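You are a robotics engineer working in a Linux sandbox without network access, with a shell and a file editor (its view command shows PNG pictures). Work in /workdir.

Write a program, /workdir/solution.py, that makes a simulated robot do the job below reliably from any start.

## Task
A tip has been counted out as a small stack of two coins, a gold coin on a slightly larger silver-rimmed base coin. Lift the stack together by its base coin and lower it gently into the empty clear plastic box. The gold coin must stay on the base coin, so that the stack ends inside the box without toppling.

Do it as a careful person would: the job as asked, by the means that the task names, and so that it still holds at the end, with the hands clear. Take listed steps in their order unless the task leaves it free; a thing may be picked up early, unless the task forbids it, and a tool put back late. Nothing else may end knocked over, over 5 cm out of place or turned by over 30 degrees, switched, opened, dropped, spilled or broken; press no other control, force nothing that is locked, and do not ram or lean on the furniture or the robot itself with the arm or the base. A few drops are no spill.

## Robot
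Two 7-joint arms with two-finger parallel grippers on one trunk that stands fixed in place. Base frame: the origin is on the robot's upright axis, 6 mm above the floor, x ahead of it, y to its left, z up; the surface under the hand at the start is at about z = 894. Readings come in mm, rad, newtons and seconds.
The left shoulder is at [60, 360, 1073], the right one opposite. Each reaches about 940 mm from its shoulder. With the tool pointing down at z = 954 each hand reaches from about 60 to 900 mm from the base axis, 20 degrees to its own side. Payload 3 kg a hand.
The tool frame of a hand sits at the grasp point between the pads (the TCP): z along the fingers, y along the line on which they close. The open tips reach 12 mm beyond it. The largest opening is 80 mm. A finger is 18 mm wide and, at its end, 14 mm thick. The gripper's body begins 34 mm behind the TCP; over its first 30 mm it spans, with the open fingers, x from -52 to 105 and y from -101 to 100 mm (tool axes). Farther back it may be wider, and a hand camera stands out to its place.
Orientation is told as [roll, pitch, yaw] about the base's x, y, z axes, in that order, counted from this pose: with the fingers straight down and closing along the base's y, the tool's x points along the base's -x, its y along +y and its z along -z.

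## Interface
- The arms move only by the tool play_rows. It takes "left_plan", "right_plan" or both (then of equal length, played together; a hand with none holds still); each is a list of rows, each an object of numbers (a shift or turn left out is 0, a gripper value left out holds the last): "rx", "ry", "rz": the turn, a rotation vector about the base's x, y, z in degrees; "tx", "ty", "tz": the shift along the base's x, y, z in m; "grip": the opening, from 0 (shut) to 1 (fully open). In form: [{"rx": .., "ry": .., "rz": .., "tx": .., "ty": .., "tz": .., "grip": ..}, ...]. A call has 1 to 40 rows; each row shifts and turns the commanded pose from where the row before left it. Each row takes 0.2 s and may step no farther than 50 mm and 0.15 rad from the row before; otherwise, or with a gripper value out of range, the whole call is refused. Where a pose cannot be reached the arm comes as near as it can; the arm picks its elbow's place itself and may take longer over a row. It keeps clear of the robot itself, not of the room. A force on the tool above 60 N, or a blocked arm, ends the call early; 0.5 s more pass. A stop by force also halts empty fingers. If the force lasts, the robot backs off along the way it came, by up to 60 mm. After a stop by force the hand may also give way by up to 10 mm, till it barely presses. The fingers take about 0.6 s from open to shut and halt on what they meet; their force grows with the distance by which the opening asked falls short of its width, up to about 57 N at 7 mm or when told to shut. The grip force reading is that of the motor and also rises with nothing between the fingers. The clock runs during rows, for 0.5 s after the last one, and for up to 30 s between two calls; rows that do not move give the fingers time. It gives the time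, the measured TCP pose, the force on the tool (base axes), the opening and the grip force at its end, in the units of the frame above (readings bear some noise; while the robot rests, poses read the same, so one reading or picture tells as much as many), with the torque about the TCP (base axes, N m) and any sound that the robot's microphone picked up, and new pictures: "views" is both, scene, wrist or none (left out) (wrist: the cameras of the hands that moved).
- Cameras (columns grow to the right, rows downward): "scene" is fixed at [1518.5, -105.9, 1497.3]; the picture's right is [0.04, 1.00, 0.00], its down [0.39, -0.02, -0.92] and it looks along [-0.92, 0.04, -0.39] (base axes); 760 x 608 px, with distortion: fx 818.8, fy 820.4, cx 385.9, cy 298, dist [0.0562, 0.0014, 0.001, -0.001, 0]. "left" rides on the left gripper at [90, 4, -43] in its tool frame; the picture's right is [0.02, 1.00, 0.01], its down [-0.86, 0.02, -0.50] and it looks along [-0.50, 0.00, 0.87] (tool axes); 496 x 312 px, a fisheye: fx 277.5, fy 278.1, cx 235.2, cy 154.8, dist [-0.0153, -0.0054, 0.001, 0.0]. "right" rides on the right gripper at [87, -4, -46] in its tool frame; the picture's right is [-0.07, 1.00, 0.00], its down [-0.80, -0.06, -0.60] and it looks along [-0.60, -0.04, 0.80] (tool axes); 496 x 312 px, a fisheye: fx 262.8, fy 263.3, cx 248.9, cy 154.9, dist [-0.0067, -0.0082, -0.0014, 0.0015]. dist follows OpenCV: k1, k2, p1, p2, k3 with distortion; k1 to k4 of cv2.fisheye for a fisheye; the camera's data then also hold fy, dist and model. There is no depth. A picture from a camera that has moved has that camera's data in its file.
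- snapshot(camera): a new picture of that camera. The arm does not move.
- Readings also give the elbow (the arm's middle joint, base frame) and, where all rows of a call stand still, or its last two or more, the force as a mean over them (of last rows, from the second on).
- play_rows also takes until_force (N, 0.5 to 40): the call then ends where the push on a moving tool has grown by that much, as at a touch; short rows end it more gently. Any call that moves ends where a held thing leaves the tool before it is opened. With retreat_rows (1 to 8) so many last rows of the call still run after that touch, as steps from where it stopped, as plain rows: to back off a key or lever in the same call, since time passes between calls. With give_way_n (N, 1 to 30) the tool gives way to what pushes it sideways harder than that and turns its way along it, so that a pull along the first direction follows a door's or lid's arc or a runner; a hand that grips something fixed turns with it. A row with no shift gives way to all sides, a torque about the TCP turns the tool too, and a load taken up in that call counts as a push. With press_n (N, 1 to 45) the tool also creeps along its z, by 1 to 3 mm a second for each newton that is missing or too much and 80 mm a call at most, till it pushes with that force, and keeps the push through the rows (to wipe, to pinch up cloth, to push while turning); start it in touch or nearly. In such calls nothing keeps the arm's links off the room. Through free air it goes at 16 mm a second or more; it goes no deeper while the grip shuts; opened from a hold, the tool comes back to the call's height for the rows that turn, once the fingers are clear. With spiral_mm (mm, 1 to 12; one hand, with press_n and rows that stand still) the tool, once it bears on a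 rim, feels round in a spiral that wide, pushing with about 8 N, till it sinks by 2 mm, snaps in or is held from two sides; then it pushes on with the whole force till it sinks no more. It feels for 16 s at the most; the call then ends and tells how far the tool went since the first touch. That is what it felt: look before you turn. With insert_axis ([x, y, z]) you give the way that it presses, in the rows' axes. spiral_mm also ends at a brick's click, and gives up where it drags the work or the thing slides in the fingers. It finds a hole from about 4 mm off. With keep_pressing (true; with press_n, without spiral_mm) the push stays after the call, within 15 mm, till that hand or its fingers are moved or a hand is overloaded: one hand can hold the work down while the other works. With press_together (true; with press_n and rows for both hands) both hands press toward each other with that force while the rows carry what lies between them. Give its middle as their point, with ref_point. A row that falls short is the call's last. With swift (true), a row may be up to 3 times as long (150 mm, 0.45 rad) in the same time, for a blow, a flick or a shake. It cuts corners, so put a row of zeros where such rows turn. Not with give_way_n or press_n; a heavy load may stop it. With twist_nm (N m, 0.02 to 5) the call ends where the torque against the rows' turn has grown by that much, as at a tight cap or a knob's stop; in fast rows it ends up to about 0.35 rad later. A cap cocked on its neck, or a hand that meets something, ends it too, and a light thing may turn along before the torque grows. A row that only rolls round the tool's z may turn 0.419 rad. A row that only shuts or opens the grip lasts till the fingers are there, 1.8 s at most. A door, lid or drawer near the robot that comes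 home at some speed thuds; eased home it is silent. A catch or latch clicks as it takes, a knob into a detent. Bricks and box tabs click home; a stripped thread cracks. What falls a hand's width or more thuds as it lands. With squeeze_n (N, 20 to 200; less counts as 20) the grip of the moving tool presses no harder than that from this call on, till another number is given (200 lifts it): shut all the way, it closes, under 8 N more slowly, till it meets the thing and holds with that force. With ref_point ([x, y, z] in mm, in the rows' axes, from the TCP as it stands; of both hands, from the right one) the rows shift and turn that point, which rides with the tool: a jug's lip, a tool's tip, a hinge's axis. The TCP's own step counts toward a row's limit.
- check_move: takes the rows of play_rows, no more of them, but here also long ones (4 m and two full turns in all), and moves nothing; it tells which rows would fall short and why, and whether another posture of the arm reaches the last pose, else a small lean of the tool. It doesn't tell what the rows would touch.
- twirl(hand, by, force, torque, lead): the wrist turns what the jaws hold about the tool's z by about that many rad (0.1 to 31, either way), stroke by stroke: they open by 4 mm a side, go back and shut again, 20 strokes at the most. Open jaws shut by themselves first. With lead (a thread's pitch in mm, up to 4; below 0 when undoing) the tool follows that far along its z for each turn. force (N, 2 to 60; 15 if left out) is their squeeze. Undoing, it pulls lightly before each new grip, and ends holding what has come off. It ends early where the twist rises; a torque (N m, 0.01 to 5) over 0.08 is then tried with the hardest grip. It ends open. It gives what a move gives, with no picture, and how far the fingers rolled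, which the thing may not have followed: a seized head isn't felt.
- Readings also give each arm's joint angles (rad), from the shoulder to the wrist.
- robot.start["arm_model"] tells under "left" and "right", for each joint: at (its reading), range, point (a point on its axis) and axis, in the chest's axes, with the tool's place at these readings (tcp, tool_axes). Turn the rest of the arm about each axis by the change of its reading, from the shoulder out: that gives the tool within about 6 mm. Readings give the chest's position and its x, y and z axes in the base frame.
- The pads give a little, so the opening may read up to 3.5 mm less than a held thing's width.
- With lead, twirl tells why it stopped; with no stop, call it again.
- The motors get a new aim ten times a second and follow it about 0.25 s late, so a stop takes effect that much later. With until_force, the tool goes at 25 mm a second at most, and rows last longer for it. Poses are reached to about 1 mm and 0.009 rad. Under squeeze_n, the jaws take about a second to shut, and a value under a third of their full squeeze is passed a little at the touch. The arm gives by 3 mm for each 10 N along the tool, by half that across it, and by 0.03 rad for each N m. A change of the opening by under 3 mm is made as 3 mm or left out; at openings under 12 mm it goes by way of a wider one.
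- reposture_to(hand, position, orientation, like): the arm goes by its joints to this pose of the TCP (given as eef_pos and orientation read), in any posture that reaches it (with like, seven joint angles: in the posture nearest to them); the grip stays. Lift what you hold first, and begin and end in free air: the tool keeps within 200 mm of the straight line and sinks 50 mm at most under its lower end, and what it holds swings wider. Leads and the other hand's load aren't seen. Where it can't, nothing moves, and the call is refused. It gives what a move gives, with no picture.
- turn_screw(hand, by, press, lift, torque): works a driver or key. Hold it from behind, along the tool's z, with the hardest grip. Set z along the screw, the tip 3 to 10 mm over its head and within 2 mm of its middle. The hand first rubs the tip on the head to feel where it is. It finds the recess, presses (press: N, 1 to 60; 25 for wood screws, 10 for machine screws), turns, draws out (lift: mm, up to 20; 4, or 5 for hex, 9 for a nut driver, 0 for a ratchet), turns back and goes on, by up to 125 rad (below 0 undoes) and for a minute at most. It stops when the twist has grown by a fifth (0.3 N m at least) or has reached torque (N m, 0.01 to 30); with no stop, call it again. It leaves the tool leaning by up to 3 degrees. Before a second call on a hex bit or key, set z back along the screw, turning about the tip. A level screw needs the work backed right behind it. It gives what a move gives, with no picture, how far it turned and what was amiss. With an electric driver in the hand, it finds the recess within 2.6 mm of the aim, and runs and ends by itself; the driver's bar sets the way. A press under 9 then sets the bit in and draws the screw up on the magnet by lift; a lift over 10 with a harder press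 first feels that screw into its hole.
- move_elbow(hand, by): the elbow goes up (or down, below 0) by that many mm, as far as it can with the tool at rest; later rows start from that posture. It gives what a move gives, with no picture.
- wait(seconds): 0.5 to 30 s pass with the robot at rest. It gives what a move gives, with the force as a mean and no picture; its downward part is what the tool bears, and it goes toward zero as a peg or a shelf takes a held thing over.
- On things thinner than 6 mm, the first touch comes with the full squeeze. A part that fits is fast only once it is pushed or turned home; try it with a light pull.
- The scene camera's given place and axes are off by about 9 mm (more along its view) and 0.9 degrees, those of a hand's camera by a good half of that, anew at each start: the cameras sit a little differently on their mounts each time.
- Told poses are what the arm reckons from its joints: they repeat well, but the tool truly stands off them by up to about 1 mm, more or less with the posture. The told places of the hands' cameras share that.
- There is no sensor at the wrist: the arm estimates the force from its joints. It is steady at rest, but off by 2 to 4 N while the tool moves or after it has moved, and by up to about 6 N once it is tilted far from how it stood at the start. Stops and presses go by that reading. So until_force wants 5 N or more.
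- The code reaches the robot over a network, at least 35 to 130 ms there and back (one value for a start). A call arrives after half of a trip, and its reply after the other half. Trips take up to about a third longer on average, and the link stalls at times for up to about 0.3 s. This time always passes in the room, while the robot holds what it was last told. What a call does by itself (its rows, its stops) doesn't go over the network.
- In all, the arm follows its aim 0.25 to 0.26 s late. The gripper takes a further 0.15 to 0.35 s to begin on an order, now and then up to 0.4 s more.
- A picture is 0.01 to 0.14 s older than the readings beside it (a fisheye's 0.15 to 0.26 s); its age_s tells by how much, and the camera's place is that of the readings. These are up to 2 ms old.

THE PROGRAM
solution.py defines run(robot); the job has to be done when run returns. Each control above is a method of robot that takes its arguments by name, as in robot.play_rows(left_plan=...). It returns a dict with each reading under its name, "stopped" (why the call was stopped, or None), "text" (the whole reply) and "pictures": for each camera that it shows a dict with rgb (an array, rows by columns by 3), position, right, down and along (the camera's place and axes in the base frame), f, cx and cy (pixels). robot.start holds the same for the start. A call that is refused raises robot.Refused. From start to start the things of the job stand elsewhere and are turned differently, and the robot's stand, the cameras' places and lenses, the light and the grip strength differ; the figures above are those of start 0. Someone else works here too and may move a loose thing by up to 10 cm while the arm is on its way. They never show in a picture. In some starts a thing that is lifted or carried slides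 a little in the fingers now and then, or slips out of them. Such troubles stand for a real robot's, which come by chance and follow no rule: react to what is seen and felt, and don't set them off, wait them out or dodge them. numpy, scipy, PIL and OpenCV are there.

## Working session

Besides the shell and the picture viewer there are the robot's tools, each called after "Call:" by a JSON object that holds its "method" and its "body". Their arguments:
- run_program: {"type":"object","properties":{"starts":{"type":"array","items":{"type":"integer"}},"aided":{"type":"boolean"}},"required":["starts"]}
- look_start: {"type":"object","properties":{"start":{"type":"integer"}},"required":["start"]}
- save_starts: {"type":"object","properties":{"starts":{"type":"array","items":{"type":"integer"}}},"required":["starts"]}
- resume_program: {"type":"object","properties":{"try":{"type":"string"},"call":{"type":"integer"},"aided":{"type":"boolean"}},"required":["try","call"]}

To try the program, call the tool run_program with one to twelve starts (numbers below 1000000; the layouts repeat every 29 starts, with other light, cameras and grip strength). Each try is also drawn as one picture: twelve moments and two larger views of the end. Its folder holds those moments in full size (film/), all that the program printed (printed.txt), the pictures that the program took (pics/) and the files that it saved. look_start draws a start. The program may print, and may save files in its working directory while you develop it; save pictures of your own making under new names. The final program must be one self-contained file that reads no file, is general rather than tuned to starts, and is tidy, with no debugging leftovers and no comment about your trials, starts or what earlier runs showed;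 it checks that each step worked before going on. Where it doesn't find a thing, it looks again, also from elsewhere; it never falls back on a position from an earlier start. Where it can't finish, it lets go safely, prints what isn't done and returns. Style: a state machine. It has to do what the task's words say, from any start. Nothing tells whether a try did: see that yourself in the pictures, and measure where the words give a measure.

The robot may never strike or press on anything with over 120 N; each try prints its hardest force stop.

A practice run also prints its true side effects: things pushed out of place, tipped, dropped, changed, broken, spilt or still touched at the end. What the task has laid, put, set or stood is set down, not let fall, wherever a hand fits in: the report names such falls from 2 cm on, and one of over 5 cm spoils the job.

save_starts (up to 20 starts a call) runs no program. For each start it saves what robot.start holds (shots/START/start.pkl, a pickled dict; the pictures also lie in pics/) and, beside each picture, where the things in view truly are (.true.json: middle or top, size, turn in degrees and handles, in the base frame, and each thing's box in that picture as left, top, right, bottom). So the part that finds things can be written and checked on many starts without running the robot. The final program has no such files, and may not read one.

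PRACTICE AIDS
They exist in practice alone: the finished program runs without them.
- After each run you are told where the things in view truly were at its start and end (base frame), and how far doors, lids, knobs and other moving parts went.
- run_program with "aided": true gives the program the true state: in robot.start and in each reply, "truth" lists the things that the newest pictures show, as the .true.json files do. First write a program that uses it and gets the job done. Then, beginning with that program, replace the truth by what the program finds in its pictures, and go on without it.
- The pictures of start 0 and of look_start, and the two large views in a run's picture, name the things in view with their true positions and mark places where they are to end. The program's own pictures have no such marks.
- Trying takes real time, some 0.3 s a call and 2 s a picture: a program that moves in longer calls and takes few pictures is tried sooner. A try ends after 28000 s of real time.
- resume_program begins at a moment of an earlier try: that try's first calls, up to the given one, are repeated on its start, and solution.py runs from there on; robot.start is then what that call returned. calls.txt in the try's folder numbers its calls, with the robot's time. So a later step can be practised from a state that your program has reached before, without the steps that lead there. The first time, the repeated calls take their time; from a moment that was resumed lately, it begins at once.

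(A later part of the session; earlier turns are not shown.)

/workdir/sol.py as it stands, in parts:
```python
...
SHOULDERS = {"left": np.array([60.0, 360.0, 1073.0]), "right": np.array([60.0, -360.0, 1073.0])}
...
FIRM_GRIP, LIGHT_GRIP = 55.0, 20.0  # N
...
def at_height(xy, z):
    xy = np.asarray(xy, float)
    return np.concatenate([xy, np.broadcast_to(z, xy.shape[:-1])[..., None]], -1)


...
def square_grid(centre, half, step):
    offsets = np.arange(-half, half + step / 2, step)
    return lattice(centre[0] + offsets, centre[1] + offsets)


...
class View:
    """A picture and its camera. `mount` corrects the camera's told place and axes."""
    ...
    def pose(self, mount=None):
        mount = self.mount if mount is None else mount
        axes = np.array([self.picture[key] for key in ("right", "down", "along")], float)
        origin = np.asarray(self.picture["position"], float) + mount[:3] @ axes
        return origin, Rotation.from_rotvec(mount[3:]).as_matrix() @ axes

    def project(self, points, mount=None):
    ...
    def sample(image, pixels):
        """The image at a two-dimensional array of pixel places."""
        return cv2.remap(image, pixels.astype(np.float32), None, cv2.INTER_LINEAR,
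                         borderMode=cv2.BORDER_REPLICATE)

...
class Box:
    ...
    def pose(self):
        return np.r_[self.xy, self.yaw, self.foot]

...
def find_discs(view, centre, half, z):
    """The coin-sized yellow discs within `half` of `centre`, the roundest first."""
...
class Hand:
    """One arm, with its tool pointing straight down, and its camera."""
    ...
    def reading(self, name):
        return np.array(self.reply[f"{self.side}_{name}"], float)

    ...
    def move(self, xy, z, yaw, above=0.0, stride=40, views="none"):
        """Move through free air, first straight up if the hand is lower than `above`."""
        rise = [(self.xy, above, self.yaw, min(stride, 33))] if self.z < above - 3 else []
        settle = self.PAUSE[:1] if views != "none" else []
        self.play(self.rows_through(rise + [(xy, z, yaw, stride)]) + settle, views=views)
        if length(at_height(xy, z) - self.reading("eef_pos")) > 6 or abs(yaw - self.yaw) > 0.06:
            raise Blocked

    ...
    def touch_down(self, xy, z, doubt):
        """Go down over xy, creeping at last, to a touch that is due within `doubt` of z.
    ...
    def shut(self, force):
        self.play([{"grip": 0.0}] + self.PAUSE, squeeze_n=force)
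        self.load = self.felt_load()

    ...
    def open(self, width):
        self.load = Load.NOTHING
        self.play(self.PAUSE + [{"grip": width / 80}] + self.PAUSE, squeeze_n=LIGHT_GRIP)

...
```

View /tmp/s269.png

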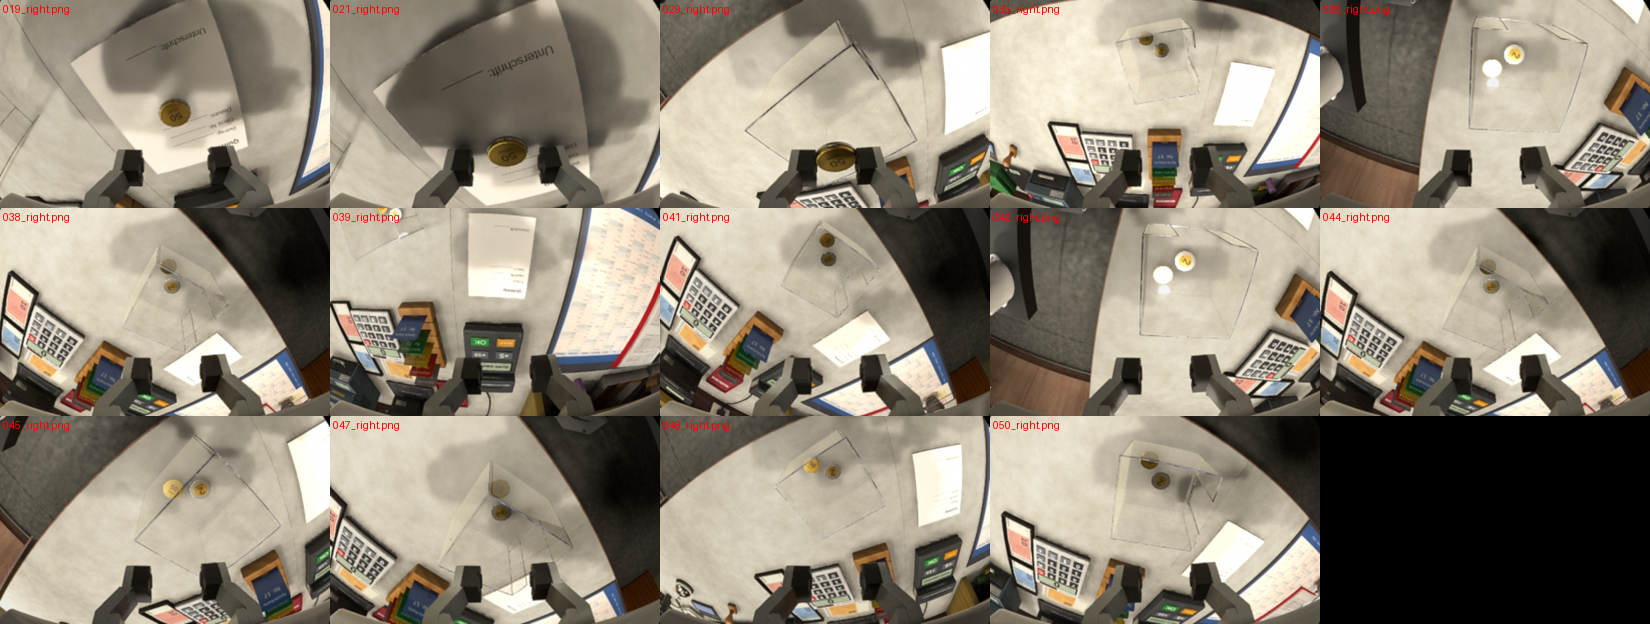

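```bash
cd /workdir && cat runs/076_start269/calls.txt | tr '\n' ';'; cat runs/07[0-2]_start221/solution.py; printf 'def run(robot):\n    print(robot.start["t"])\n' > solution.py
```

```text
1 8.7 s play_rows;2 11.9 s play_rows;3 14.1 s play_rows;4 17.5 s play_rows;5 20.9 s play_rows;6 23.9 s play_rows;7 27.0 s play_rows;8 30.3 s play_rows;9 34.4 s play_rows;10 35.6 s play_rows;11 36.5 s play_rows;12 40.1 s play_rows;13 41.1 s play_rows;14 43.6 s play_rows;15 44.6 s play_rows;16 46.3 s play_rows;17 47.8 s play_rows;18 49.7 s play_rows;19 51.5 s play_rows;20 53.2 s play_rows;21 55.0 s play_rows;22 57.6 s play_rows;23 60.8 s play_rows;24 62.8 s play_rows;25 65.1 s play_rows;26 68.3 s play_rows;27 72.5 s play_rows;28 74.8 s play_rows;29 77.3 s play_rows;30 81.7 s play_rows;31 85.8 s play_rows;32 89.2 s play_rows;33 92.5 s play_rows;34 95.6 s play_rows;35 98.7 s play_rows;36 100.9 s play_rows;def run(robot):
    t = 0
    while t < 820:
        t = robot.play_rows(right_plan=[{"tz": 0.002}] * 20 + [{"tz": -0.002}] * 20)["t"]
def run(robot):
    t = 0
    while t < 900:
        t = robot.wait(seconds=30)["t"]
def run(robot):
    t = 0
    while t < 900:
        t = robot.wait(seconds=30)["t"]
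```

Call:
{"method": "resume_program", "body": {"try": "076_start269", "call": 25}}

```text
start 269: the program ran to its end; ended at 65 s after 0 calls; force stops 0; side effects: tub coin was pushed out of place; picture: runs/077_start269/film.png
truly, at the start (base frame, mm): two euro coin middle [649.0, -11.0, 910.0], turned -96.0 degrees; note box middle [548.0, -184.0, 947.0], turned 99.0 degrees; fifty cent coin middle [649.0, -11.0, 912.0], turned -96.0 degrees; receipt pad middle [649.0, -11.0, 906.0], turned -96.0 degrees; plus key middle [748.0, -355.0, 922.0], slid to -0.0 (shut 0.0, open 2.0); equals key middle [751.0, -327.0, 922.0], slid to -0.0 (shut 0.0, open 2.0); comma key middle [753.0, -299.0, 922.0], slid to -0.0 (shut 0.0, open 2.0); player card middle [746.0, -179.0, 950.0], turned -93.0 degrees; zero key middle [756.0, -271.0, 922.0], slid to -0.0 (shut 0.0, open 2.0); minus key middle [774.0, -358.0, 922.0], slid to -0.0 (shut 0.0, open 2.0); three key middle [777.0, -330.0, 922.0], slid to -0.0 (shut 0.0, open 2.0)
truly, at the end (base frame, mm): two euro coin middle [551.0, -181.0, 907.0], turned -101.0 degrees; note box middle [548.0, -184.0, 947.0], turned 99.0 degrees; fifty cent coin middle [528.0, -205.0, 907.0], turned 16.0 degrees; player card middle [746.0, -179.0, 950.0], turned -93.0 degrees; player card middle [782.0, -181.0, 950.0], turned -93.0 degrees; receipt pad middle [650.0, -9.0, 906.0], turned -96.0 degrees; zero key middle [756.0, -271.0, 922.0], slid to -0.0 (shut 0.0, open 2.0); comma key middle [753.0, -299.0, 922.0], slid to -0.0 (shut 0.0, open 2.0); player card middle [818.0, -183.0, 950.0], turned -93.0 degrees; equals key middle [751.0, -327.0, 922.0], slid to -0.0 (shut 0.0, open 2.0); one key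 middle [782.0, -274.0, 922.0], slid to -0.0 (shut 0.0, open 2.0); two key middle [779.0, -302.0, 922.0], slid to -0.0 (shut 0.0, open 2.0); plus key middle [748.0, -355.0, 922.0], slid to -0.0 (shut 0.0, open 2.0); three key middle [777.0, -330.0, 922.0], slid to -0.0 (shut 0.0, open 2.0); card rack middle [816.0, -183.0, 916.0], turned -93.0 degrees; four key middle [808.0, -277.0, 922.0], slid to -0.0 (shut 0.0, open 2.0)
truly, parts that move: plus key slides from 0 (shut) to 2 (open) mm: -0 at the start, -0 to -0 on the way, -0 at the end; equals key slides from 0 (shut) to 2 (open) mm: -0 at the start, -0 to -0 on the way, -0 at the end; comma key slides from 0 (shut) to 2 (open) mm: -0 at the start, -0 to -0 on the way, -0 at the end; zero key slides from 0 (shut) to 2 (open) mm: -0 at the start, -0 to -0 on the way, -0 at the end; minus key slides from 0 (shut) to 2 (open) mm: -0 at the start, -0 to -0 on the way, -0 at the end; three key slides from 0 (shut) to 2 (open) mm: -0 at the start, -0 to -0 on the way, -0 at the end; ok key slides from 0 (shut) to 2 (open) mm: -0 at the start, -0 to -0 on the way, -0 at the end; pay out key slides from 0 (shut) to 2 (open) mm: -0 at the start, -0 to -0 on the way, -0 at the end
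65.1
```

Call:
{"method": "resume_program", "body": {"try": "076_start269", "call": 23}}

```text
start 269: the program ran to its end; ended at 61 s after 0 calls; force stops 0; side effects: tub coin is still touched; tub coin is still touched; note box is still touched; picture: runs/078_start269/film.png
truly, at the start (base frame, mm): two euro coin middle [649.0, -11.0, 910.0], turned -96.0 degrees; note box middle [548.0, -184.0, 947.0], turned 99.0 degrees; fifty cent coin middle [649.0, -11.0, 912.0], turned -96.0 degrees; receipt pad middle [649.0, -11.0, 906.0], turned -96.0 degrees; plus key middle [748.0, -355.0, 922.0], slid to -0.0 (shut 0.0, open 2.0); equals key middle [751.0, -327.0, 922.0], slid to -0.0 (shut 0.0, open 2.0); comma key middle [753.0, -299.0, 922.0], slid to -0.0 (shut 0.0, open 2.0); player card middle [746.0, -179.0, 950.0], turned -93.0 degrees; zero key middle [756.0, -271.0, 922.0], slid to -0.0 (shut 0.0, open 2.0); minus key middle [774.0, -358.0, 922.0], slid to -0.0 (shut 0.0, open 2.0); three key middle [777.0, -330.0, 922.0], slid to -0.0 (shut 0.0, open 2.0)
truly, at the end (base frame, mm): two euro coin middle [547.0, -184.0, 946.0], turned -96.0 degrees; note box middle [548.0, -184.0, 947.0], turned 99.0 degrees; fifty cent coin middle [547.0, -184.0, 948.0], turned -96.0 degrees; player card middle [746.0, -179.0, 950.0], turned -93.0 degrees; receipt pad middle [650.0, -9.0, 906.0], turned -96.0 degrees; zero key middle [756.0, -271.0, 922.0], slid to -0.0 (shut 0.0, open 2.0); player card middle [782.0, -181.0, 950.0], turned -93.0 degrees; comma key middle [753.0, -299.0, 922.0], slid to -0.0 (shut 0.0, open 2.0); equals key middle [751.0, -327.0, 922.0], slid to -0.0 (shut 0.0, open 2.0); one key middle [782.0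, -274.0, 922.0], slid to -0.0 (shut 0.0, open 2.0); two key middle [779.0, -302.0, 922.0], slid to -0.0 (shut 0.0, open 2.0); plus key middle [748.0, -355.0, 922.0], slid to -0.0 (shut 0.0, open 2.0); player card middle [818.0, -183.0, 950.0], turned -93.0 degrees; card rack middle [816.0, -183.0, 916.0], turned -93.0 degrees; three key middle [777.0, -330.0, 922.0], slid to -0.0 (shut 0.0, open 2.0); four key middle [808.0, -277.0, 922.0], slid to -0.0 (shut 0.0, open 2.0)
truly, parts that move: plus key slides from 0 (shut) to 2 (open) mm: -0 at the start, -0 to -0 on the way, -0 at the end; equals key slides from 0 (shut) to 2 (open) mm: -0 at the start, -0 to -0 on the way, -0 at the end; comma key slides from 0 (shut) to 2 (open) mm: -0 at the start, -0 to -0 on the way, -0 at the end; zero key slides from 0 (shut) to 2 (open) mm: -0 at the start, -0 to -0 on the way, -0 at the end; minus key slides from 0 (shut) to 2 (open) mm: -0 at the start, -0 to -0 on the way, -0 at the end; three key slides from 0 (shut) to 2 (open) mm: -0 at the start, -0 to -0 on the way, -0 at the end; ok key slides from 0 (shut) to 2 (open) mm: -0 at the start, -0 to -0 on the way, -0 at the end; pay out key slides from 0 (shut) to 2 (open) mm: -0 at the start, -0 to -0 on the way, -0 at the end
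60.8
```

```bash
cd /workdir && cp sol.py solution.py; diff src_v17/f_hand.py src/f_hand.py; for v in src_v17 src_v18 src; do sed -n '/def lower/,/def finish/p' $v/g_job.py | md5sum; done; for d in runs/05[5689]_* runs/060_*; do s=${d##*start}; echo -n "$s(L$((s%29))):$(wc -l < $d/calls.txt) "; done; echo; ls runs | awk -F_start '{ if ($2%29==10||$2%29==24||$2%29==8) print }' | tr '\n' ' '; ls runs/*/drops.pkl | tr '\n' ' '; cat drops4.py | head -30 | cut -c1-220; cat phase2.py | cut -c1-220; ls exp_*
```

```text
121c121
<         last_stop = np.inf
---
>         last_stop, lowest = np.inf, z - 2 * doubt - 2
123c123
<             legs = [(xy, min(self.z, z + doubt), self.yaw, 5), (xy, z - doubt - 5, self.yaw, 1)]
---
>             legs = [(xy, min(self.z, z + doubt), self.yaw, 5), (xy, lowest, self.yaw, 1)]
9cf0b7d026b9b11c693f40f3528b2e9c  -
9cf0b7d026b9b11c693f40f3528b2e9c  -
9cf0b7d026b9b11c693f40f3528b2e9c  -
170(L25):30 171(L26):30 172(L27):41 173(L28):30 174(L0):31 175(L1):32 176(L2):31 177(L3):37 178(L4):68 179(L5):31 180(L6):30 181(L7):39 182(L8):30 183(L9):30 184(L10):30 185(L11):31 186(L12):30 187(L13):32 188(L14):30 189(L15):47 190(L16):31 191(L17):31 192(L18):30 193(L19):30 194(L20):32 195(L21):31 196(L22):30 197(L23):30 198(L24):30 199(L25):30 200(L26):30 201(L27):32 202(L28):50 203(L0):32 204(L1):30 205(L2):31 178(L4):40 189(L15):31 206(L3):30 207(L4):32 208(L5):30 209(L6):32 210(L7):30 211(L8):30 212(L9):33 213(L10):31 214(L11):30 215(L12):82 215(L12):87 216(L13):45 217(L14):32 218(L15):35 219(L16):31 220(L17):55 221(L18):346 222(L19):80 223(L20):30 224(L21):30 225(L22):30 226(L23):30 
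005_start8 014_start111 024_start124 024_start126 033_start140 034_start153 034_start155 035_start169 056_start182 056_start184 057_start140 058_start198 059_start211 059_start213 067_start227 073_start240 074_start242 075_start256 076_start269 076_start271 077_start269 078_start269 runs/006_start14/drops.pkl runs/006_start25/drops.pkl runs/007_start0/drops.pkl runs/007_start12/drops.pkl runs/007_start14/drops.pkl runs/007_start17/drops.pkl runs/007_start22/drops.pkl runs/007_start25/drops.pkl runs/008_start14/drops.pkl runs/008_start17/drops.pkl runs/008_start25/drops.pkl runs/017_start14/drops.pkl runs/017_start25/drops.pkl runs/017_start43/drops.pkl runs/017_start72/drops.pkl runs/018_start14/drops.pkl runs/018_start2914/drops.pkl runs/018_start2943/drops.pkl runs/018_start43/drops.pkl runs/018_start72/drops.pkl runs/025_start123/drops.pkl runs/026_start123/drops.pkl runs/026_start6387/drops.pkl runs/026_start6416/drops.pkl runs/026_start6445/drops.pkl runs/026_start6474/drops.pkl runs/026_start6503/drops.pkl runs/027_start123/drops.pkl runs/027_start6474/drops.pkl runs/027_start6503/drops.pkl runs/028_start123/drops.pkl runs/028_start6387/drops.pkl runs/028_start6474/drops.pkl runs/028_start6503/drops.pkl runs/029_start6474/drops.pkl runs/029_start6503/drops.pkl runs/030_start123/drops.pkl runs/030_start6474/drops.pkl runs/030_start6503/drops.pkl runs/031_start6445/drops.pkl runs/031_start6474/drops.pkl runs/031_start6503/drops.pkl runs/038_start123/drops.pkl runs/038_start6445/drops.pkl runs/038_start6474/drops.pkl runs/038_start6503/drops.pkl import pickle,sys,numpy as np,collections
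D=collections.defaultdict(lambda:collections.defaultdict(list))
for d in sys.argv[1:]:
    for c,pre,off,sh,tf,tt in pickle.load(open(d+'/drops.pkl','rb')):
        if pre['w']>23.3 and np.hypot(*pre['off'])<3.2 and pre['zc']>15: D[c][d].append(np.hypot(*off))
for c,v in sorted(D.items()):
    a=np.concatenate(list(v.values()))
    print('%-22s'%c,'n %d >2.5: %d >9: %d  '%(len(a),(a>2.5).sum(),(a>9).sum()),' | '.join(''.join('.' if o<1.5 else ',' if o<2.5 else 'o' if o<9 else 'X' for o in v[d]) for d in sys.argv[1:]))
import pickle,sys,numpy as np
np.set_printoptions(precision=2,suppress=True,linewidth=200)
P=np.arange(0.3,3,0.005); tot=0
for d in sys.argv[1:]:
    L=[l for l in pickle.load(open(d+'/drops.pkl','rb')) if l[1]['w']>23.3 and np.hypot(*l[1]['off'])<3.2 and l[1]['zc']>15 and l[0] not in('on=pad','t=2') and l[1]['z0']>5]
    if len(L)<30: continue
    y=np.clip(np.log(np.array([np.hypot(*l[2]) for l in L])+1),0,2.5); y-=y.mean()
    for nm,h in(('z',np.array([l[1]['z'] for l in L])),('z-z0',np.array([l[1]['z']-l[1]['z0'] for l in L]))):
        pw=np.array([abs((y*np.exp(2j*np.pi*h/p)).sum())**2/(y**2).sum() for p in P]); print(d,len(L),nm,P[pw.argmax()].round(2),pw.max().round(1),end='; ')
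    tot=tot+pw
    F={'z0':lambda p:p['z0'],'h':lambda p:p['z']-p['z0'],'gx':lambda p:p['g'][0],'|gx|':lambda p:abs(p['g'][0]),'c':lambda p:np.hypot(*p['c']),'off':lambda p:np.hypot(*p['off']),'w':lambda p:p['w'],'roll':lambda p:p['lea
    if 'lg' in L[0][1]: F.update({'groll':lambda p:p['lg'][0],'gpitch':lambda p:p['lg'][1],'|groll|':lambda p:abs(p['lg'][0]),'|gpitch|':lambda p:abs(p['lg'][1])})
    print('\n   ',' '.join('%s:%.1f'%(k,np.corrcoef([f(l[1]) for l in L],y)[0,1]*len(y)**.5) for k,f in F.items()), 'F',np.mean([l[1]['F'] for l in L]).round(1),'w',np.mean([l[1]['w'] for l in L]).round(2))
print(P[tot.argmax()],tot.max())
exp_box.py
exp_deep.py
exp_drop.py
exp_hold.py
exp_in.py
exp_tip.py
exp_tip2.py
exp_tip3.py
exp_wall.py
exp_wall_v031.py
```

```bash
cd /workdir && cat > /tmp/crops.py <<'E'
import sys,glob,json,os,numpy as np
sys.path.insert(0,'/workdir')
from PIL import Image,ImageDraw
from sol import *
def load(f):
    p=json.load(open(f)); p['rgb']=np.array(Image.open(f[:-4]+'png').convert('RGB')); return View(p)
rows=[]
for a in sys.argv[2:]:
    d,z=a.split(':'); z=float(z); tiles=[]
    for f in [f for f in sorted(glob.glob('runs/'+d+'/pics/*.json')) if 'scene' not in f][2:]:
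        v=load(f); o,ax=v.pose()
        if o[2]-z>150: continue
        c=o+ax[2]*(z-o[2])/ax[2][2]
        ds=find_discs(v,c[:2],70,z)
        if not ds: continue
        g=square_grid(ds[0].xy,30,0.5)
        t=Image.fromarray(v.sample(v.rgb,v.project(at_height(g,z))).astype(np.uint8)[::-1,::-1]); ImageDraw.Draw(t).text((1,1),d[-3:]+' '+os.path.basename(f)[:3],fill=(255,0,0)); tiles.append(t)
    rows+= [tiles[i:i+13] for i in range(0,len(tiles),13)]
im=Image.new('RGB',(121*13,121*len(rows)))
for j,r in enumerate(rows):
    for i,t in enumerate(r): im.paste(t,(121*i,121*j))
im.save(sys.argv[1])
E
python3 /tmp/crops.py /tmp/c.png 075_start253:908 075_start254:900 075_start261:903 076_start273:916 076_start274:914 076_start275:915
```

```text
(no output)
```

View /tmp/c.png

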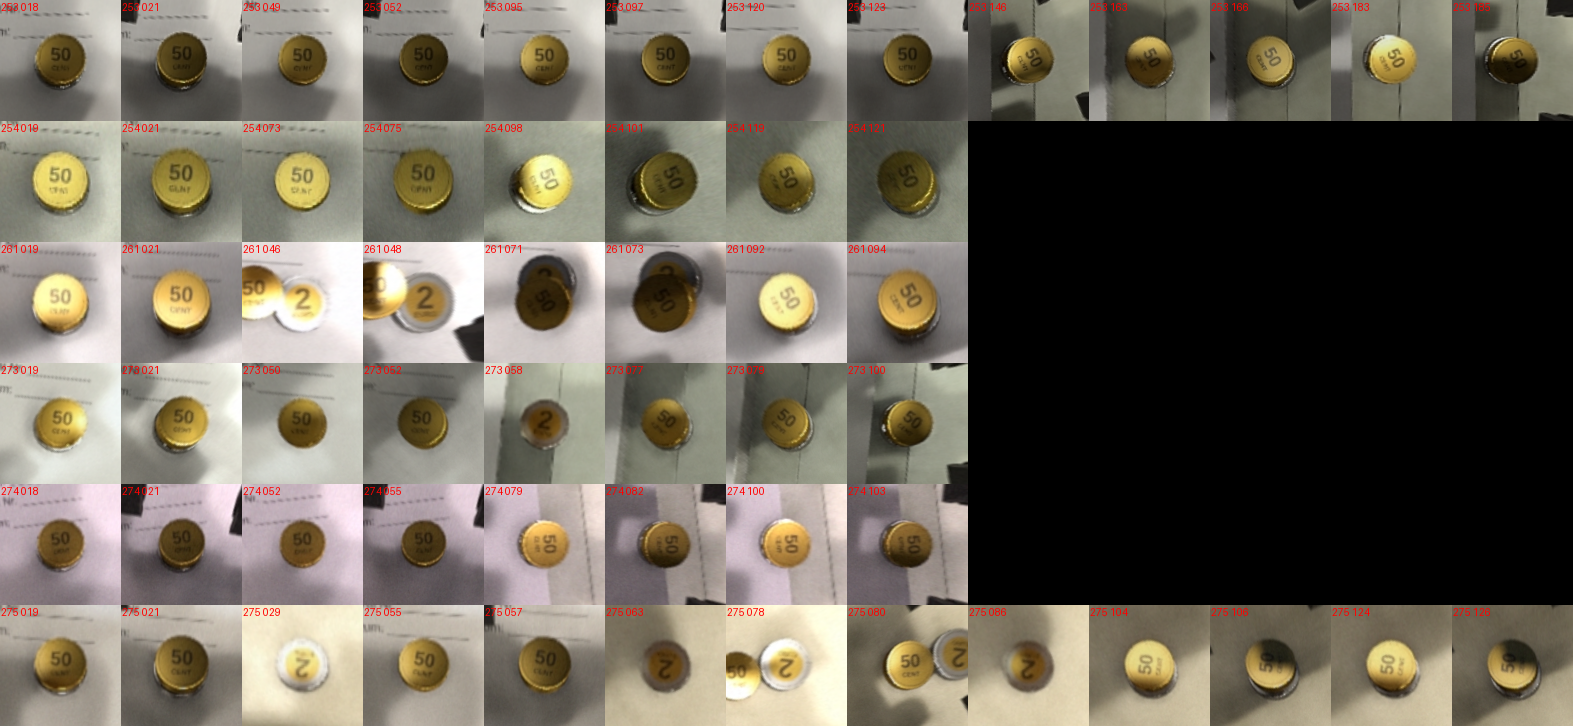

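```bash
cd /workdir && cat runs/076_start270/calls.txt | sed -n 14,25p | tr '\n' ';'; cat > exp_turn.py <<'E'

def run(robot):
    side = min(SHOULDERS, key=lambda s: robot.start[s + '_eef_pos'][2])
    h = Hand(robot, side); xy, z, yaw = h.xy, h.z, h.yaw
    print(side, xy, z, yaw, h.reading('grip_width'))
    s = -np.sign(yaw) or 1
    if REL:
        h.move(xy, z + 3.4, yaw); h.shut(25); print(h.load, h.reading('grip_width'))
        h.move(xy, z + 8, yaw); h.move(xy, z + 8, yaw + s * REL); h.move(xy, z + 3.8, yaw + s * REL); h.open(40)
        h.move(xy, z + 8, yaw + s * REL)
    h.move(xy, z + 8, h.yaw); h.move(xy, z + 8, yaw + s * BACK)
    h.touch_down(xy, z, doubt=5); h.shut(FIRM_GRIP); print(h.load)
    h.move(xy, z + 100, h.yaw); h.move(xy, z + 100, yaw); h.move(np.array(BOX), z + 100, yaw)
    h.move(np.array(BOX), z + 40, yaw, stride=10); h.touch_down(np.array(BOX), z + 34, doubt=5); h.open(30)
    h.move(np.array(BOX), z + 150, yaw, views='wrist')
E
(cat sol.py exp_turn.py; echo 'REL, BACK, BOX = 0, 1.2, (672., 11.)') > solution.py
```

```text
14 40.8 s play_rows;15 41.8 s play_rows;16 43.3 s play_rows;17 44.6 s play_rows;18 46.3 s play_rows;19 48.1 s play_rows;20 49.7 s play_rows;21 51.4 s play_rows;22 54.2 s play_rows;23 57.3 s play_rows;24 59.3 s play_rows;25 61.6 s play_rows;
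```

Call:
{"method": "resume_program", "body": {"try": "076_start270", "call": 17}}

```text
start 270: the program ran to its end; ended at 71 s after 13 calls; force stops 0; side effects: none; picture: runs/079_start270/film.png
truly, at the start (base frame, mm): two euro coin middle [672.0, 174.0, 914.0], turned -85.0 degrees; note box middle [672.0, 11.0, 951.0], turned -69.0 degrees; fifty cent coin middle [672.0, 174.0, 916.0], turned -85.0 degrees; receipt pad middle [672.0, 174.0, 910.0], turned -85.0 degrees; pay out key middle [831.0, 215.0, 941.0], slid to -0.0 (shut 0.0, open 2.0); ok key middle [836.0, 163.0, 941.0], slid to -0.0 (shut 0.0, open 2.0); plus five key middle [869.0, 218.0, 941.0], slid to -0.0 (shut 0.0, open 2.0); plus ten key middle [873.0, 167.0, 941.0], slid to -0.0 (shut 0.0, open 2.0); player card middle [841.0, 61.0, 955.0], turned -83.0 degrees
truly, at the end (base frame, mm): two euro coin middle [672.0, 11.0, 911.0], turned -153.0 degrees; note box middle [672.0, 11.0, 951.0], turned -69.0 degrees; fifty cent coin middle [672.0, 11.0, 913.0], turned -154.0 degrees; player card middle [841.0, 61.0, 955.0], turned -83.0 degrees; zero key middle [827.0, -61.0, 926.0], slid to -0.0 (shut 0.0, open 2.0); receipt pad middle [670.0, 177.0, 910.0], turned -85.0 degrees; comma key middle [830.0, -89.0, 927.0], slid to -0.0 (shut 0.0, open 2.0); player card middle [876.0, 66.0, 955.0], turned -83.0 degrees; one key middle [853.0, -58.0, 927.0], slid to -0.0 (shut 0.0, open 2.0); equals key middle [832.0, -116.0, 927.0], slid to -0.0 (shut 0.0, open 2.0); two key middle [856.0, -86.0, 927.0], slid to -0.0 (shut 0.0, open 2.0); ok key middle [836.0, 163.0, 941.0], slid to -0.0 (shut 0.0, open 2.0); three key middle [858.0, -114.0, 927.0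], slid to -0.0 (shut 0.0, open 2.0); plus key middle [835.0, -144.0, 927.0], slid to -0.0 (shut 0.0, open 2.0); five key middle [881.0, -84.0, 927.0], slid to -0.0 (shut 0.0, open 2.0); player card middle [912.0, 70.0, 955.0], turned -83.0 degrees
truly, parts that move: pay out key slides from 0 (shut) to 2 (open) mm: -0 at the start, -0 to -0 on the way, -0 at the end; ok key slides from 0 (shut) to 2 (open) mm: -0 at the start, -0 to -0 on the way, -0 at the end; plus five key slides from 0 (shut) to 2 (open) mm: -0 at the start, -0 to -0 on the way, -0 at the end; plus ten key slides from 0 (shut) to 2 (open) mm: -0 at the start, -0 to -0 on the way, -0 at the end; zero key slides from 0 (shut) to 2 (open) mm: -0 at the start, -0 to -0 on the way, -0 at the end; one key slides from 0 (shut) to 2 (open) mm: -0 at the start, -0 to -0 on the way, -0 at the end; comma key slides from 0 (shut) to 2 (open) mm: -0 at the start, -0 to -0 on the way, -0 at the end; equals key slides from 0 (shut) to 2 (open) mm: -0 at the start, -0 to -0 on the way, -0 at the end
left [671.4 174.5] 925.5 -0.558 39.9
Load.STACK
```

```bash
cd /workdir && (cat sol.py exp_turn.py; echo 'REL, BACK, BOX = 0.7, 0.7, (672., 11.)') > solution.py
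```

```text
(no output)
```

Call:
{"method": "resume_program", "body": {"try": "076_start270", "call": 17}}

```text
start 270: the program ran to its end; ended at 77 s after 19 calls; force stops 0; side effects: none; picture: runs/080_start270/film.png
truly, at the start (base frame, mm): two euro coin middle [672.0, 174.0, 914.0], turned -85.0 degrees; note box middle [672.0, 11.0, 951.0], turned -69.0 degrees; fifty cent coin middle [672.0, 174.0, 916.0], turned -85.0 degrees; receipt pad middle [672.0, 174.0, 910.0], turned -85.0 degrees; pay out key middle [831.0, 215.0, 941.0], slid to -0.0 (shut 0.0, open 2.0); ok key middle [836.0, 163.0, 941.0], slid to -0.0 (shut 0.0, open 2.0); plus five key middle [869.0, 218.0, 941.0], slid to -0.0 (shut 0.0, open 2.0); plus ten key middle [873.0, 167.0, 941.0], slid to -0.0 (shut 0.0, open 2.0); player card middle [841.0, 61.0, 955.0], turned -83.0 degrees
truly, at the end (base frame, mm): two euro coin middle [672.0, 13.0, 911.0], turned -125.0 degrees; note box middle [672.0, 11.0, 951.0], turned -69.0 degrees; fifty cent coin middle [676.0, 5.0, 913.0], turned -84.0 degrees; player card middle [841.0, 61.0, 955.0], turned -83.0 degrees; zero key middle [827.0, -61.0, 926.0], slid to -0.0 (shut 0.0, open 2.0); receipt pad middle [673.0, 170.0, 910.0], turned -84.0 degrees; comma key middle [830.0, -89.0, 927.0], slid to -0.0 (shut 0.0, open 2.0); player card middle [876.0, 66.0, 955.0], turned -83.0 degrees; one key middle [853.0, -58.0, 927.0], slid to -0.0 (shut 0.0, open 2.0); equals key middle [832.0, -116.0, 927.0], slid to -0.0 (shut 0.0, open 2.0); two key middle [856.0, -86.0, 927.0], slid to -0.0 (shut 0.0, open 2.0); ok key middle [836.0, 163.0, 941.0], slid to -0.0 (shut 0.0, open 2.0); three key middle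 [858.0, -114.0, 927.0], slid to -0.0 (shut 0.0, open 2.0); plus key middle [835.0, -144.0, 927.0], slid to -0.0 (shut 0.0, open 2.0); five key middle [881.0, -84.0, 927.0], slid to -0.0 (shut 0.0, open 2.0); player card middle [912.0, 70.0, 955.0], turned -83.0 degrees
truly, parts that move: pay out key slides from 0 (shut) to 2 (open) mm: -0 at the start, -0 to -0 on the way, -0 at the end; ok key slides from 0 (shut) to 2 (open) mm: -0 at the start, -0 to -0 on the way, -0 at the end; plus five key slides from 0 (shut) to 2 (open) mm: -0 at the start, -0 to -0 on the way, -0 at the end; plus ten key slides from 0 (shut) to 2 (open) mm: -0 at the start, -0 to -0 on the way, -0 at the end; zero key slides from 0 (shut) to 2 (open) mm: -0 at the start, -0 to -0 on the way, -0 at the end; one key slides from 0 (shut) to 2 (open) mm: -0 at the start, -0 to -0 on the way, -0 at the end; comma key slides from 0 (shut) to 2 (open) mm: -0 at the start, -0 to -0 on the way, -0 at the end; equals key slides from 0 (shut) to 2 (open) mm: -0 at the start, -0 to -0 on the way, -0 at the end
left [671.4 174.5] 925.5 -0.558 39.9
Load.GOLD 22.8
Load.STACK
```

```bash
cd /workdir && (cat sol.py exp_turn.py; echo 'REL, BACK, BOX = 1.3, 1.3, (672., 11.)') > solution.py
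```

```text
(no output)
```

Call:
{"method": "resume_program", "body": {"try": "076_start270", "call": 17}}

```text
start 270: the program ran to its end; ended at 81 s after 20 calls; force stops 0; side effects: none; picture: runs/081_start270/film.png
truly, at the start (base frame, mm): two euro coin middle [672.0, 174.0, 914.0], turned -85.0 degrees; note box middle [672.0, 11.0, 951.0], turned -69.0 degrees; fifty cent coin middle [672.0, 174.0, 916.0], turned -85.0 degrees; receipt pad middle [672.0, 174.0, 910.0], turned -85.0 degrees; pay out key middle [831.0, 215.0, 941.0], slid to -0.0 (shut 0.0, open 2.0); ok key middle [836.0, 163.0, 941.0], slid to -0.0 (shut 0.0, open 2.0); plus five key middle [869.0, 218.0, 941.0], slid to -0.0 (shut 0.0, open 2.0); plus ten key middle [873.0, 167.0, 941.0], slid to -0.0 (shut 0.0, open 2.0); player card middle [841.0, 61.0, 955.0], turned -83.0 degrees
truly, at the end (base frame, mm): two euro coin middle [672.0, 11.0, 911.0], turned -159.0 degrees; note box middle [672.0, 11.0, 951.0], turned -69.0 degrees; fifty cent coin middle [672.0, 10.0, 913.0], turned -86.0 degrees; player card middle [841.0, 61.0, 955.0], turned -83.0 degrees; zero key middle [827.0, -61.0, 926.0], slid to -0.0 (shut 0.0, open 2.0); receipt pad middle [675.0, 172.0, 910.0], turned -84.0 degrees; comma key middle [830.0, -89.0, 927.0], slid to -0.0 (shut 0.0, open 2.0); player card middle [876.0, 66.0, 955.0], turned -83.0 degrees; one key middle [853.0, -58.0, 927.0], slid to -0.0 (shut 0.0, open 2.0); equals key middle [832.0, -116.0, 927.0], slid to -0.0 (shut 0.0, open 2.0); two key middle [856.0, -86.0, 927.0], slid to -0.0 (shut 0.0, open 2.0); ok key middle [836.0, 163.0, 941.0], slid to -0.0 (shut 0.0, open 2.0); three key middle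 [858.0, -114.0, 927.0], slid to -0.0 (shut 0.0, open 2.0); plus key middle [835.0, -144.0, 927.0], slid to -0.0 (shut 0.0, open 2.0); five key middle [881.0, -84.0, 927.0], slid to -0.0 (shut 0.0, open 2.0); player card middle [912.0, 70.0, 955.0], turned -83.0 degrees
truly, parts that move: pay out key slides from 0 (shut) to 2 (open) mm: -0 at the start, -0 to -0 on the way, -0 at the end; ok key slides from 0 (shut) to 2 (open) mm: -0 at the start, -0 to -0 on the way, -0 at the end; plus five key slides from 0 (shut) to 2 (open) mm: -0 at the start, -0 to -0 on the way, -0 at the end; plus ten key slides from 0 (shut) to 2 (open) mm: -0 at the start, -0 to -0 on the way, -0 at the end; zero key slides from 0 (shut) to 2 (open) mm: -0 at the start, -0 to -0 on the way, -0 at the end; one key slides from 0 (shut) to 2 (open) mm: -0 at the start, -0 to -0 on the way, -0 at the end; comma key slides from 0 (shut) to 2 (open) mm: -0 at the start, -0 to -0 on the way, -0 at the end; equals key slides from 0 (shut) to 2 (open) mm: -0 at the start, -0 to -0 on the way, -0 at the end
left [671.4 174.5] 925.5 -0.558 39.9
Load.GOLD 22.8
Load.STACK
```

```bash
cd /workdir && (cat sol.py exp_turn.py; echo 'REL, BACK, BOX = 1.3, 0.0, (672., 11.)') > solution.py
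```

```text
(no output)
```

Call:
{"method": "resume_program", "body": {"try": "076_start270", "call": 17}}

```text
start 270: the program ran to its end; ended at 80 s after 19 calls; force stops 0; side effects: none; picture: runs/082_start270/film.png
truly, at the start (base frame, mm): two euro coin middle [672.0, 174.0, 914.0], turned -85.0 degrees; note box middle [672.0, 11.0, 951.0], turned -69.0 degrees; fifty cent coin middle [672.0, 174.0, 916.0], turned -85.0 degrees; receipt pad middle [672.0, 174.0, 910.0], turned -85.0 degrees; pay out key middle [831.0, 215.0, 941.0], slid to -0.0 (shut 0.0, open 2.0); ok key middle [836.0, 163.0, 941.0], slid to -0.0 (shut 0.0, open 2.0); plus five key middle [869.0, 218.0, 941.0], slid to -0.0 (shut 0.0, open 2.0); plus ten key middle [873.0, 167.0, 941.0], slid to -0.0 (shut 0.0, open 2.0); player card middle [841.0, 61.0, 955.0], turned -83.0 degrees
truly, at the end (base frame, mm): two euro coin middle [673.0, 10.0, 911.0], turned -85.0 degrees; note box middle [672.0, 11.0, 951.0], turned -69.0 degrees; fifty cent coin middle [673.0, 11.0, 913.0], turned -11.0 degrees; player card middle [841.0, 61.0, 955.0], turned -83.0 degrees; zero key middle [827.0, -61.0, 926.0], slid to -0.0 (shut 0.0, open 2.0); receipt pad middle [669.0, 169.0, 910.0], turned -84.0 degrees; comma key middle [830.0, -89.0, 927.0], slid to -0.0 (shut 0.0, open 2.0); player card middle [876.0, 66.0, 955.0], turned -83.0 degrees; one key middle [853.0, -58.0, 927.0], slid to -0.0 (shut 0.0, open 2.0); equals key middle [832.0, -116.0, 927.0], slid to -0.0 (shut 0.0, open 2.0); two key middle [856.0, -86.0, 927.0], slid to -0.0 (shut 0.0, open 2.0); ok key middle [836.0, 163.0, 941.0], slid to -0.0 (shut 0.0, open 2.0); three key middle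 [858.0, -114.0, 927.0], slid to -0.0 (shut 0.0, open 2.0); plus key middle [835.0, -144.0, 927.0], slid to -0.0 (shut 0.0, open 2.0); five key middle [881.0, -84.0, 927.0], slid to -0.0 (shut 0.0, open 2.0); player card middle [912.0, 70.0, 955.0], turned -83.0 degrees
truly, parts that move: pay out key slides from 0 (shut) to 2 (open) mm: -0 at the start, -0 to -0 on the way, -0 at the end; ok key slides from 0 (shut) to 2 (open) mm: -0 at the start, -0 to -0 on the way, -0 at the end; plus five key slides from 0 (shut) to 2 (open) mm: -0 at the start, -0 to -0 on the way, -0 at the end; plus ten key slides from 0 (shut) to 2 (open) mm: -0 at the start, -0 to -0 on the way, -0 at the end; zero key slides from 0 (shut) to 2 (open) mm: -0 at the start, -0 to -0 on the way, -0 at the end; one key slides from 0 (shut) to 2 (open) mm: -0 at the start, -0 to -0 on the way, -0 at the end; comma key slides from 0 (shut) to 2 (open) mm: -0 at the start, -0 to -0 on the way, -0 at the end; equals key slides from 0 (shut) to 2 (open) mm: -0 at the start, -0 to -0 on the way, -0 at the end
left [671.4 174.5] 925.5 -0.558 39.9
Load.GOLD 22.8
Load.STACK
```

```bash
cd /workdir && cat > solution.py <<'E'
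def run(robot):
    side = min(("left", "right"), key=lambda s: robot.start[s + '_eef_pos'][2])
    r = robot.snapshot(camera=side)
    for t in r["truth"]:
        if "coin" in t["name"]: print(t)
E
```

```text
(no output)
```

Call:
{"method": "resume_program", "body": {"try": "075_start261", "call": 87, "aided": true}}

```text
start 261: the program ran to its end; ended at 218 s after 1 calls; force stops 0; side effects: tub coin was pushed out of place; picture: runs/083_start261/film.png
truly, at the start (base frame, mm): two euro coin middle [656.0, 89.0, 901.0], turned -93.0 degrees; note box middle [583.0, -182.0, 938.0], turned -24.0 degrees; fifty cent coin middle [656.0, 89.0, 903.0], turned -93.0 degrees; receipt pad middle [656.0, 89.0, 897.0], turned -93.0 degrees; pay out key middle [820.0, 106.0, 927.0], slid to -0.0 (shut 0.0, open 2.0); ok key middle [817.0, 54.0, 927.0], slid to -0.0 (shut 0.0, open 2.0); plus five key middle [857.0, 104.0, 927.0], slid to -0.0 (shut 0.0, open 2.0); ten euro banknote middle [799.0, -318.0, 899.0], its own corners [[735.0, -350.0, 898.0], [862.0, -353.0, 898.0], [864.0, -287.0, 898.0], [737.0, -283.0, 898.0]], 100% lying open; plus key middle [782.0, -231.0, 913.0], slid to -0.0 (shut 0.0, open 2.0); plus ten key middle [855.0, 52.0, 927.0], slid to -0.0 (shut 0.0, open 2.0); equals key middle [784.0, -203.0, 913.0], slid to -0.0 (shut 0.0, open 2.0); minus key middle [808.0, -232.0, 913.0], slid to -0.0 (shut 0.0, open 2.0)
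truly, at the end (base frame, mm): two euro coin middle [584.0, -182.0, 898.0], turned -88.0 degrees; note box middle [584.0, -182.0, 938.0], turned -24.0 degrees; fifty cent coin middle [584.0, -182.0, 900.0], turned -150.0 degrees; equals key middle [784.0, -203.0, 913.0], slid to -0.0 (shut 0.0, open 2.0); comma key middle [786.0, -175.0, 913.0], slid to -0.0 (shut 0.0, open 2.0); plus key middle [782.0, -231.0, 913.0], slid to -0.0 (shut 0.0, open 2.0); zero key middle [788.0, -147.0, 913.0], slid to -0.0 (shut 0.0, open 2.0); player card middle [793.0, -61.0, 942.0], turned -93.0 degrees; three key middle [810.0, -204.0, 913.0], slid to -0.0 (shut 0.0, open 2.0); two key middle [812.0, -177.0, 913.0], slid to -0.0 (shut 0.0, open 2.0); minus key middle [808.0, -232.0, 913.0], slid to -0.0 (shut 0.0, open 2.0); one key middle [814.0, -149.0, 913.0], slid to -0.0 (shut 0.0, open 2.0); player card middle [829.0, -62.0, 942.0], turned -93.0 degrees; six key middle [836.0, -206.0, 913.0], slid to -0.0 (shut 0.0, open 2.0); five key middle [838.0, -178.0, 913.0], slid to -0.0 (shut 0.0, open 2.0); times key middle [834.0, -234.0, 913.0], slid to -0.0 (shut 0.0, open 2.0)
truly, parts that move: pay out key slides from 0 (shut) to 2 (open) mm: -0 at the start, -0 to -0 on the way, -0 at the end; ok key slides from 0 (shut) to 2 (open) mm: -0 at the start, -0 to -0 on the way, -0 at the end; plus five key slides from 0 (shut) to 2 (open) mm: -0 at the start, -0 to -0 on the way, -0 at the end; plus key slides from 0 (shut) to 2 (open) mm: -0 at the start, -0 to -0 on the way, -0 at the end; plus ten key slides from 0 (shut) to 2 (open) mm: -0 at the start, -0 to -0 on the way, -0 at the end; equals key slides from 0 (shut) to 2 (open) mm: -0 at the start, -0 to -0 on the way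, -0 at the end; minus key slides from 0 (shut) to 2 (open) mm: -0 at the start, -0 to -0 on the way, -0 at the end; zero key slides from 0 (shut) to 2 (open) mm: -0 at the start, -0 to -0 on the way, -0 at the end
{'name': 'two euro coin', 'centre': [584.0, -182.0, 898.0], 'size': [26.0, 26.0, 2.0], 'yaw': -88.0, 'tilt': 0, 'foot_top_z': [897.0, 899.0]}
{'name': 'fifty cent coin', 'centre': [584.0, -182.0, 900.0], 'size': [24.0, 24.0, 2.0], 'yaw': -150.0, 'tilt': 180, 'foot_top_z': [899.0, 902.0]}
```

Call:
{"method": "resume_program", "body": {"try": "076_start269", "call": 25, "aided": true}}

```text
start 269: the program ran to its end; ended at 65 s after 1 calls; force stops 0; side effects: tub coin was pushed out of place; picture: runs/084_start269/film.png
truly, at the start (base frame, mm): two euro coin middle [649.0, -11.0, 910.0], turned -96.0 degrees; note box middle [548.0, -184.0, 947.0], turned 99.0 degrees; fifty cent coin middle [649.0, -11.0, 912.0], turned -96.0 degrees; receipt pad middle [649.0, -11.0, 906.0], turned -96.0 degrees; plus key middle [748.0, -355.0, 922.0], slid to -0.0 (shut 0.0, open 2.0); equals key middle [751.0, -327.0, 922.0], slid to -0.0 (shut 0.0, open 2.0); comma key middle [753.0, -299.0, 922.0], slid to -0.0 (shut 0.0, open 2.0); player card middle [746.0, -179.0, 950.0], turned -93.0 degrees; zero key middle [756.0, -271.0, 922.0], slid to -0.0 (shut 0.0, open 2.0); minus key middle [774.0, -358.0, 922.0], slid to -0.0 (shut 0.0, open 2.0); three key middle [777.0, -330.0, 922.0], slid to -0.0 (shut 0.0, open 2.0)
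truly, at the end (base frame, mm): two euro coin middle [551.0, -181.0, 907.0], turned -101.0 degrees; note box middle [548.0, -184.0, 947.0], turned 99.0 degrees; fifty cent coin middle [528.0, -205.0, 907.0], turned 16.0 degrees; player card middle [746.0, -179.0, 950.0], turned -93.0 degrees; player card middle [782.0, -181.0, 950.0], turned -93.0 degrees; receipt pad middle [650.0, -9.0, 906.0], turned -96.0 degrees; zero key middle [756.0, -271.0, 922.0], slid to -0.0 (shut 0.0, open 2.0); comma key middle [753.0, -299.0, 922.0], slid to -0.0 (shut 0.0, open 2.0); player card middle [818.0, -183.0, 950.0], turned -93.0 degrees; equals key middle [751.0, -327.0, 922.0], slid to -0.0 (shut 0.0, open 2.0); two key middle [779.0, -302.0, 922.0], slid to -0.0 (shut 0.0, open 2.0); plus key middle [748.0, -355.0, 922.0], slid to -0.0 (shut 0.0, open 2.0); three key middle [777.0, -330.0, 922.0], slid to -0.0 (shut 0.0, open 2.0); card rack middle [816.0, -183.0, 916.0], turned -93.0 degrees; ok key middle [808.0, -54.0, 936.0], slid to -0.0 (shut 0.0, open 2.0); five key middle [805.0, -305.0, 922.0], slid to -0.0 (shut 0.0, open 2.0)
truly, parts that move: plus key slides from 0 (shut) to 2 (open) mm: -0 at the start, -0 to -0 on the way, -0 at the end; equals key slides from 0 (shut) to 2 (open) mm: -0 at the start, -0 to -0 on the way, -0 at the end; comma key slides from 0 (shut) to 2 (open) mm: -0 at the start, -0 to -0 on the way, -0 at the end; zero key slides from 0 (shut) to 2 (open) mm: -0 at the start, -0 to -0 on the way, -0 at the end; minus key slides from 0 (shut) to 2 (open) mm: -0 at the start, -0 to -0 on the way, -0 at the end; three key slides from 0 (shut) to 2 (open) mm: -0 at the start, -0 to -0 on the way, -0 at the end; two key slides from 0 (shut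) to 2 (open) mm: -0 at the start, -0 to -0 on the way, -0 at the end; ok key slides from 0 (shut) to 2 (open) mm: -0 at the start, -0 to -0 on the way, -0 at the end
{'name': 'two euro coin', 'centre': [551.0, -181.0, 907.0], 'size': [26.0, 26.0, 2.0], 'yaw': -101.0, 'tilt': 0, 'foot_top_z': [906.0, 908.0]}
{'name': 'fifty cent coin', 'centre': [528.0, -205.0, 907.0], 'size': [24.0, 24.0, 2.0], 'yaw': 16.0, 'tilt': 180, 'foot_top_z': [906.0, 908.0]}
```

```bash
cd /workdir && cat exp_hold.py | cut -c1-200 | head -50; grep -l "exp_hold\|hold" runs/*/solution.py 2>/dev/null | wc -l; for d in runs/0[0-5]*; do g=$(grep -h -m1 "^FIRM_GRIP\|^GRIP_FORCE\|^SQUEEZE" $d/solution.py | cut -c1-40); echo "${d:5:3} $g"; done | uniq | uniq -f1
```

```text
def run(robot):
    x=X(robot); a=x.a; T=x.T; P=x.C; out=[]
    for i in range(24):
        sq=(200,35)[(i+int(P[0]))%2]
        if not x.restore(P): break
        if i: x.pick(x.C,-70); x.letgo('none')
        x.pick(x.C,0,sq=sq)
        w=float(a.g('grip_width')); f=float(a.g('grip_force')); t0=a.last['t']
        a.go([*a.pos[:2],T+80],step=25)
        for k in range(8):
            if a.g('grip_width')<w-.7: break
            a.go([P[0]+(-1)**k*30*(k<7),P[1],T+80],-15*(k%2==0),step=20)
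        w2=float(a.g('grip_width'))
        out.append((sq,w,f,a.last['t']-t0,w2)); pickle.dump(out,open('hold.pkl','wb'))
        if w2<w-.7:
            if w2>21: a.go([*a.pos[:2],T+110]); x.upd(a.go([*a.pos[:2],T+110],hold=1,views='wrist')); q=x.C
            else: x.lookup(); continue
        else: q=P
        if np.linalg.norm(q-P)>70: break
        a.go([*q,T+26],0,step=15,hold=1); a.go([*q,T+8],0,step=1.5,until_force=5); x.letgo()
329
003 
009 SQUEEZE = 20.0
011 
013 FIRM_GRIP, LIGHT_GRIP = 35.0, 20.0  # N
015 
020 FIRM_GRIP, LIGHT_GRIP = 55.0, 20.0  # N
021 
022 FIRM_GRIP, LIGHT_GRIP = 55.0, 20.0  # N
025 
032 FIRM_GRIP, LIGHT_GRIP = 55.0, 20.0  # N
037 
039 FIRM_GRIP, LIGHT_GRIP = 55.0, 20.0  # N
040 
046 FIRM_GRIP, LIGHT_GRIP = 55.0, 20.0  # N
047 
050 FIRM_GRIP, LIGHT_GRIP = 55.0, 20.0  # N
```

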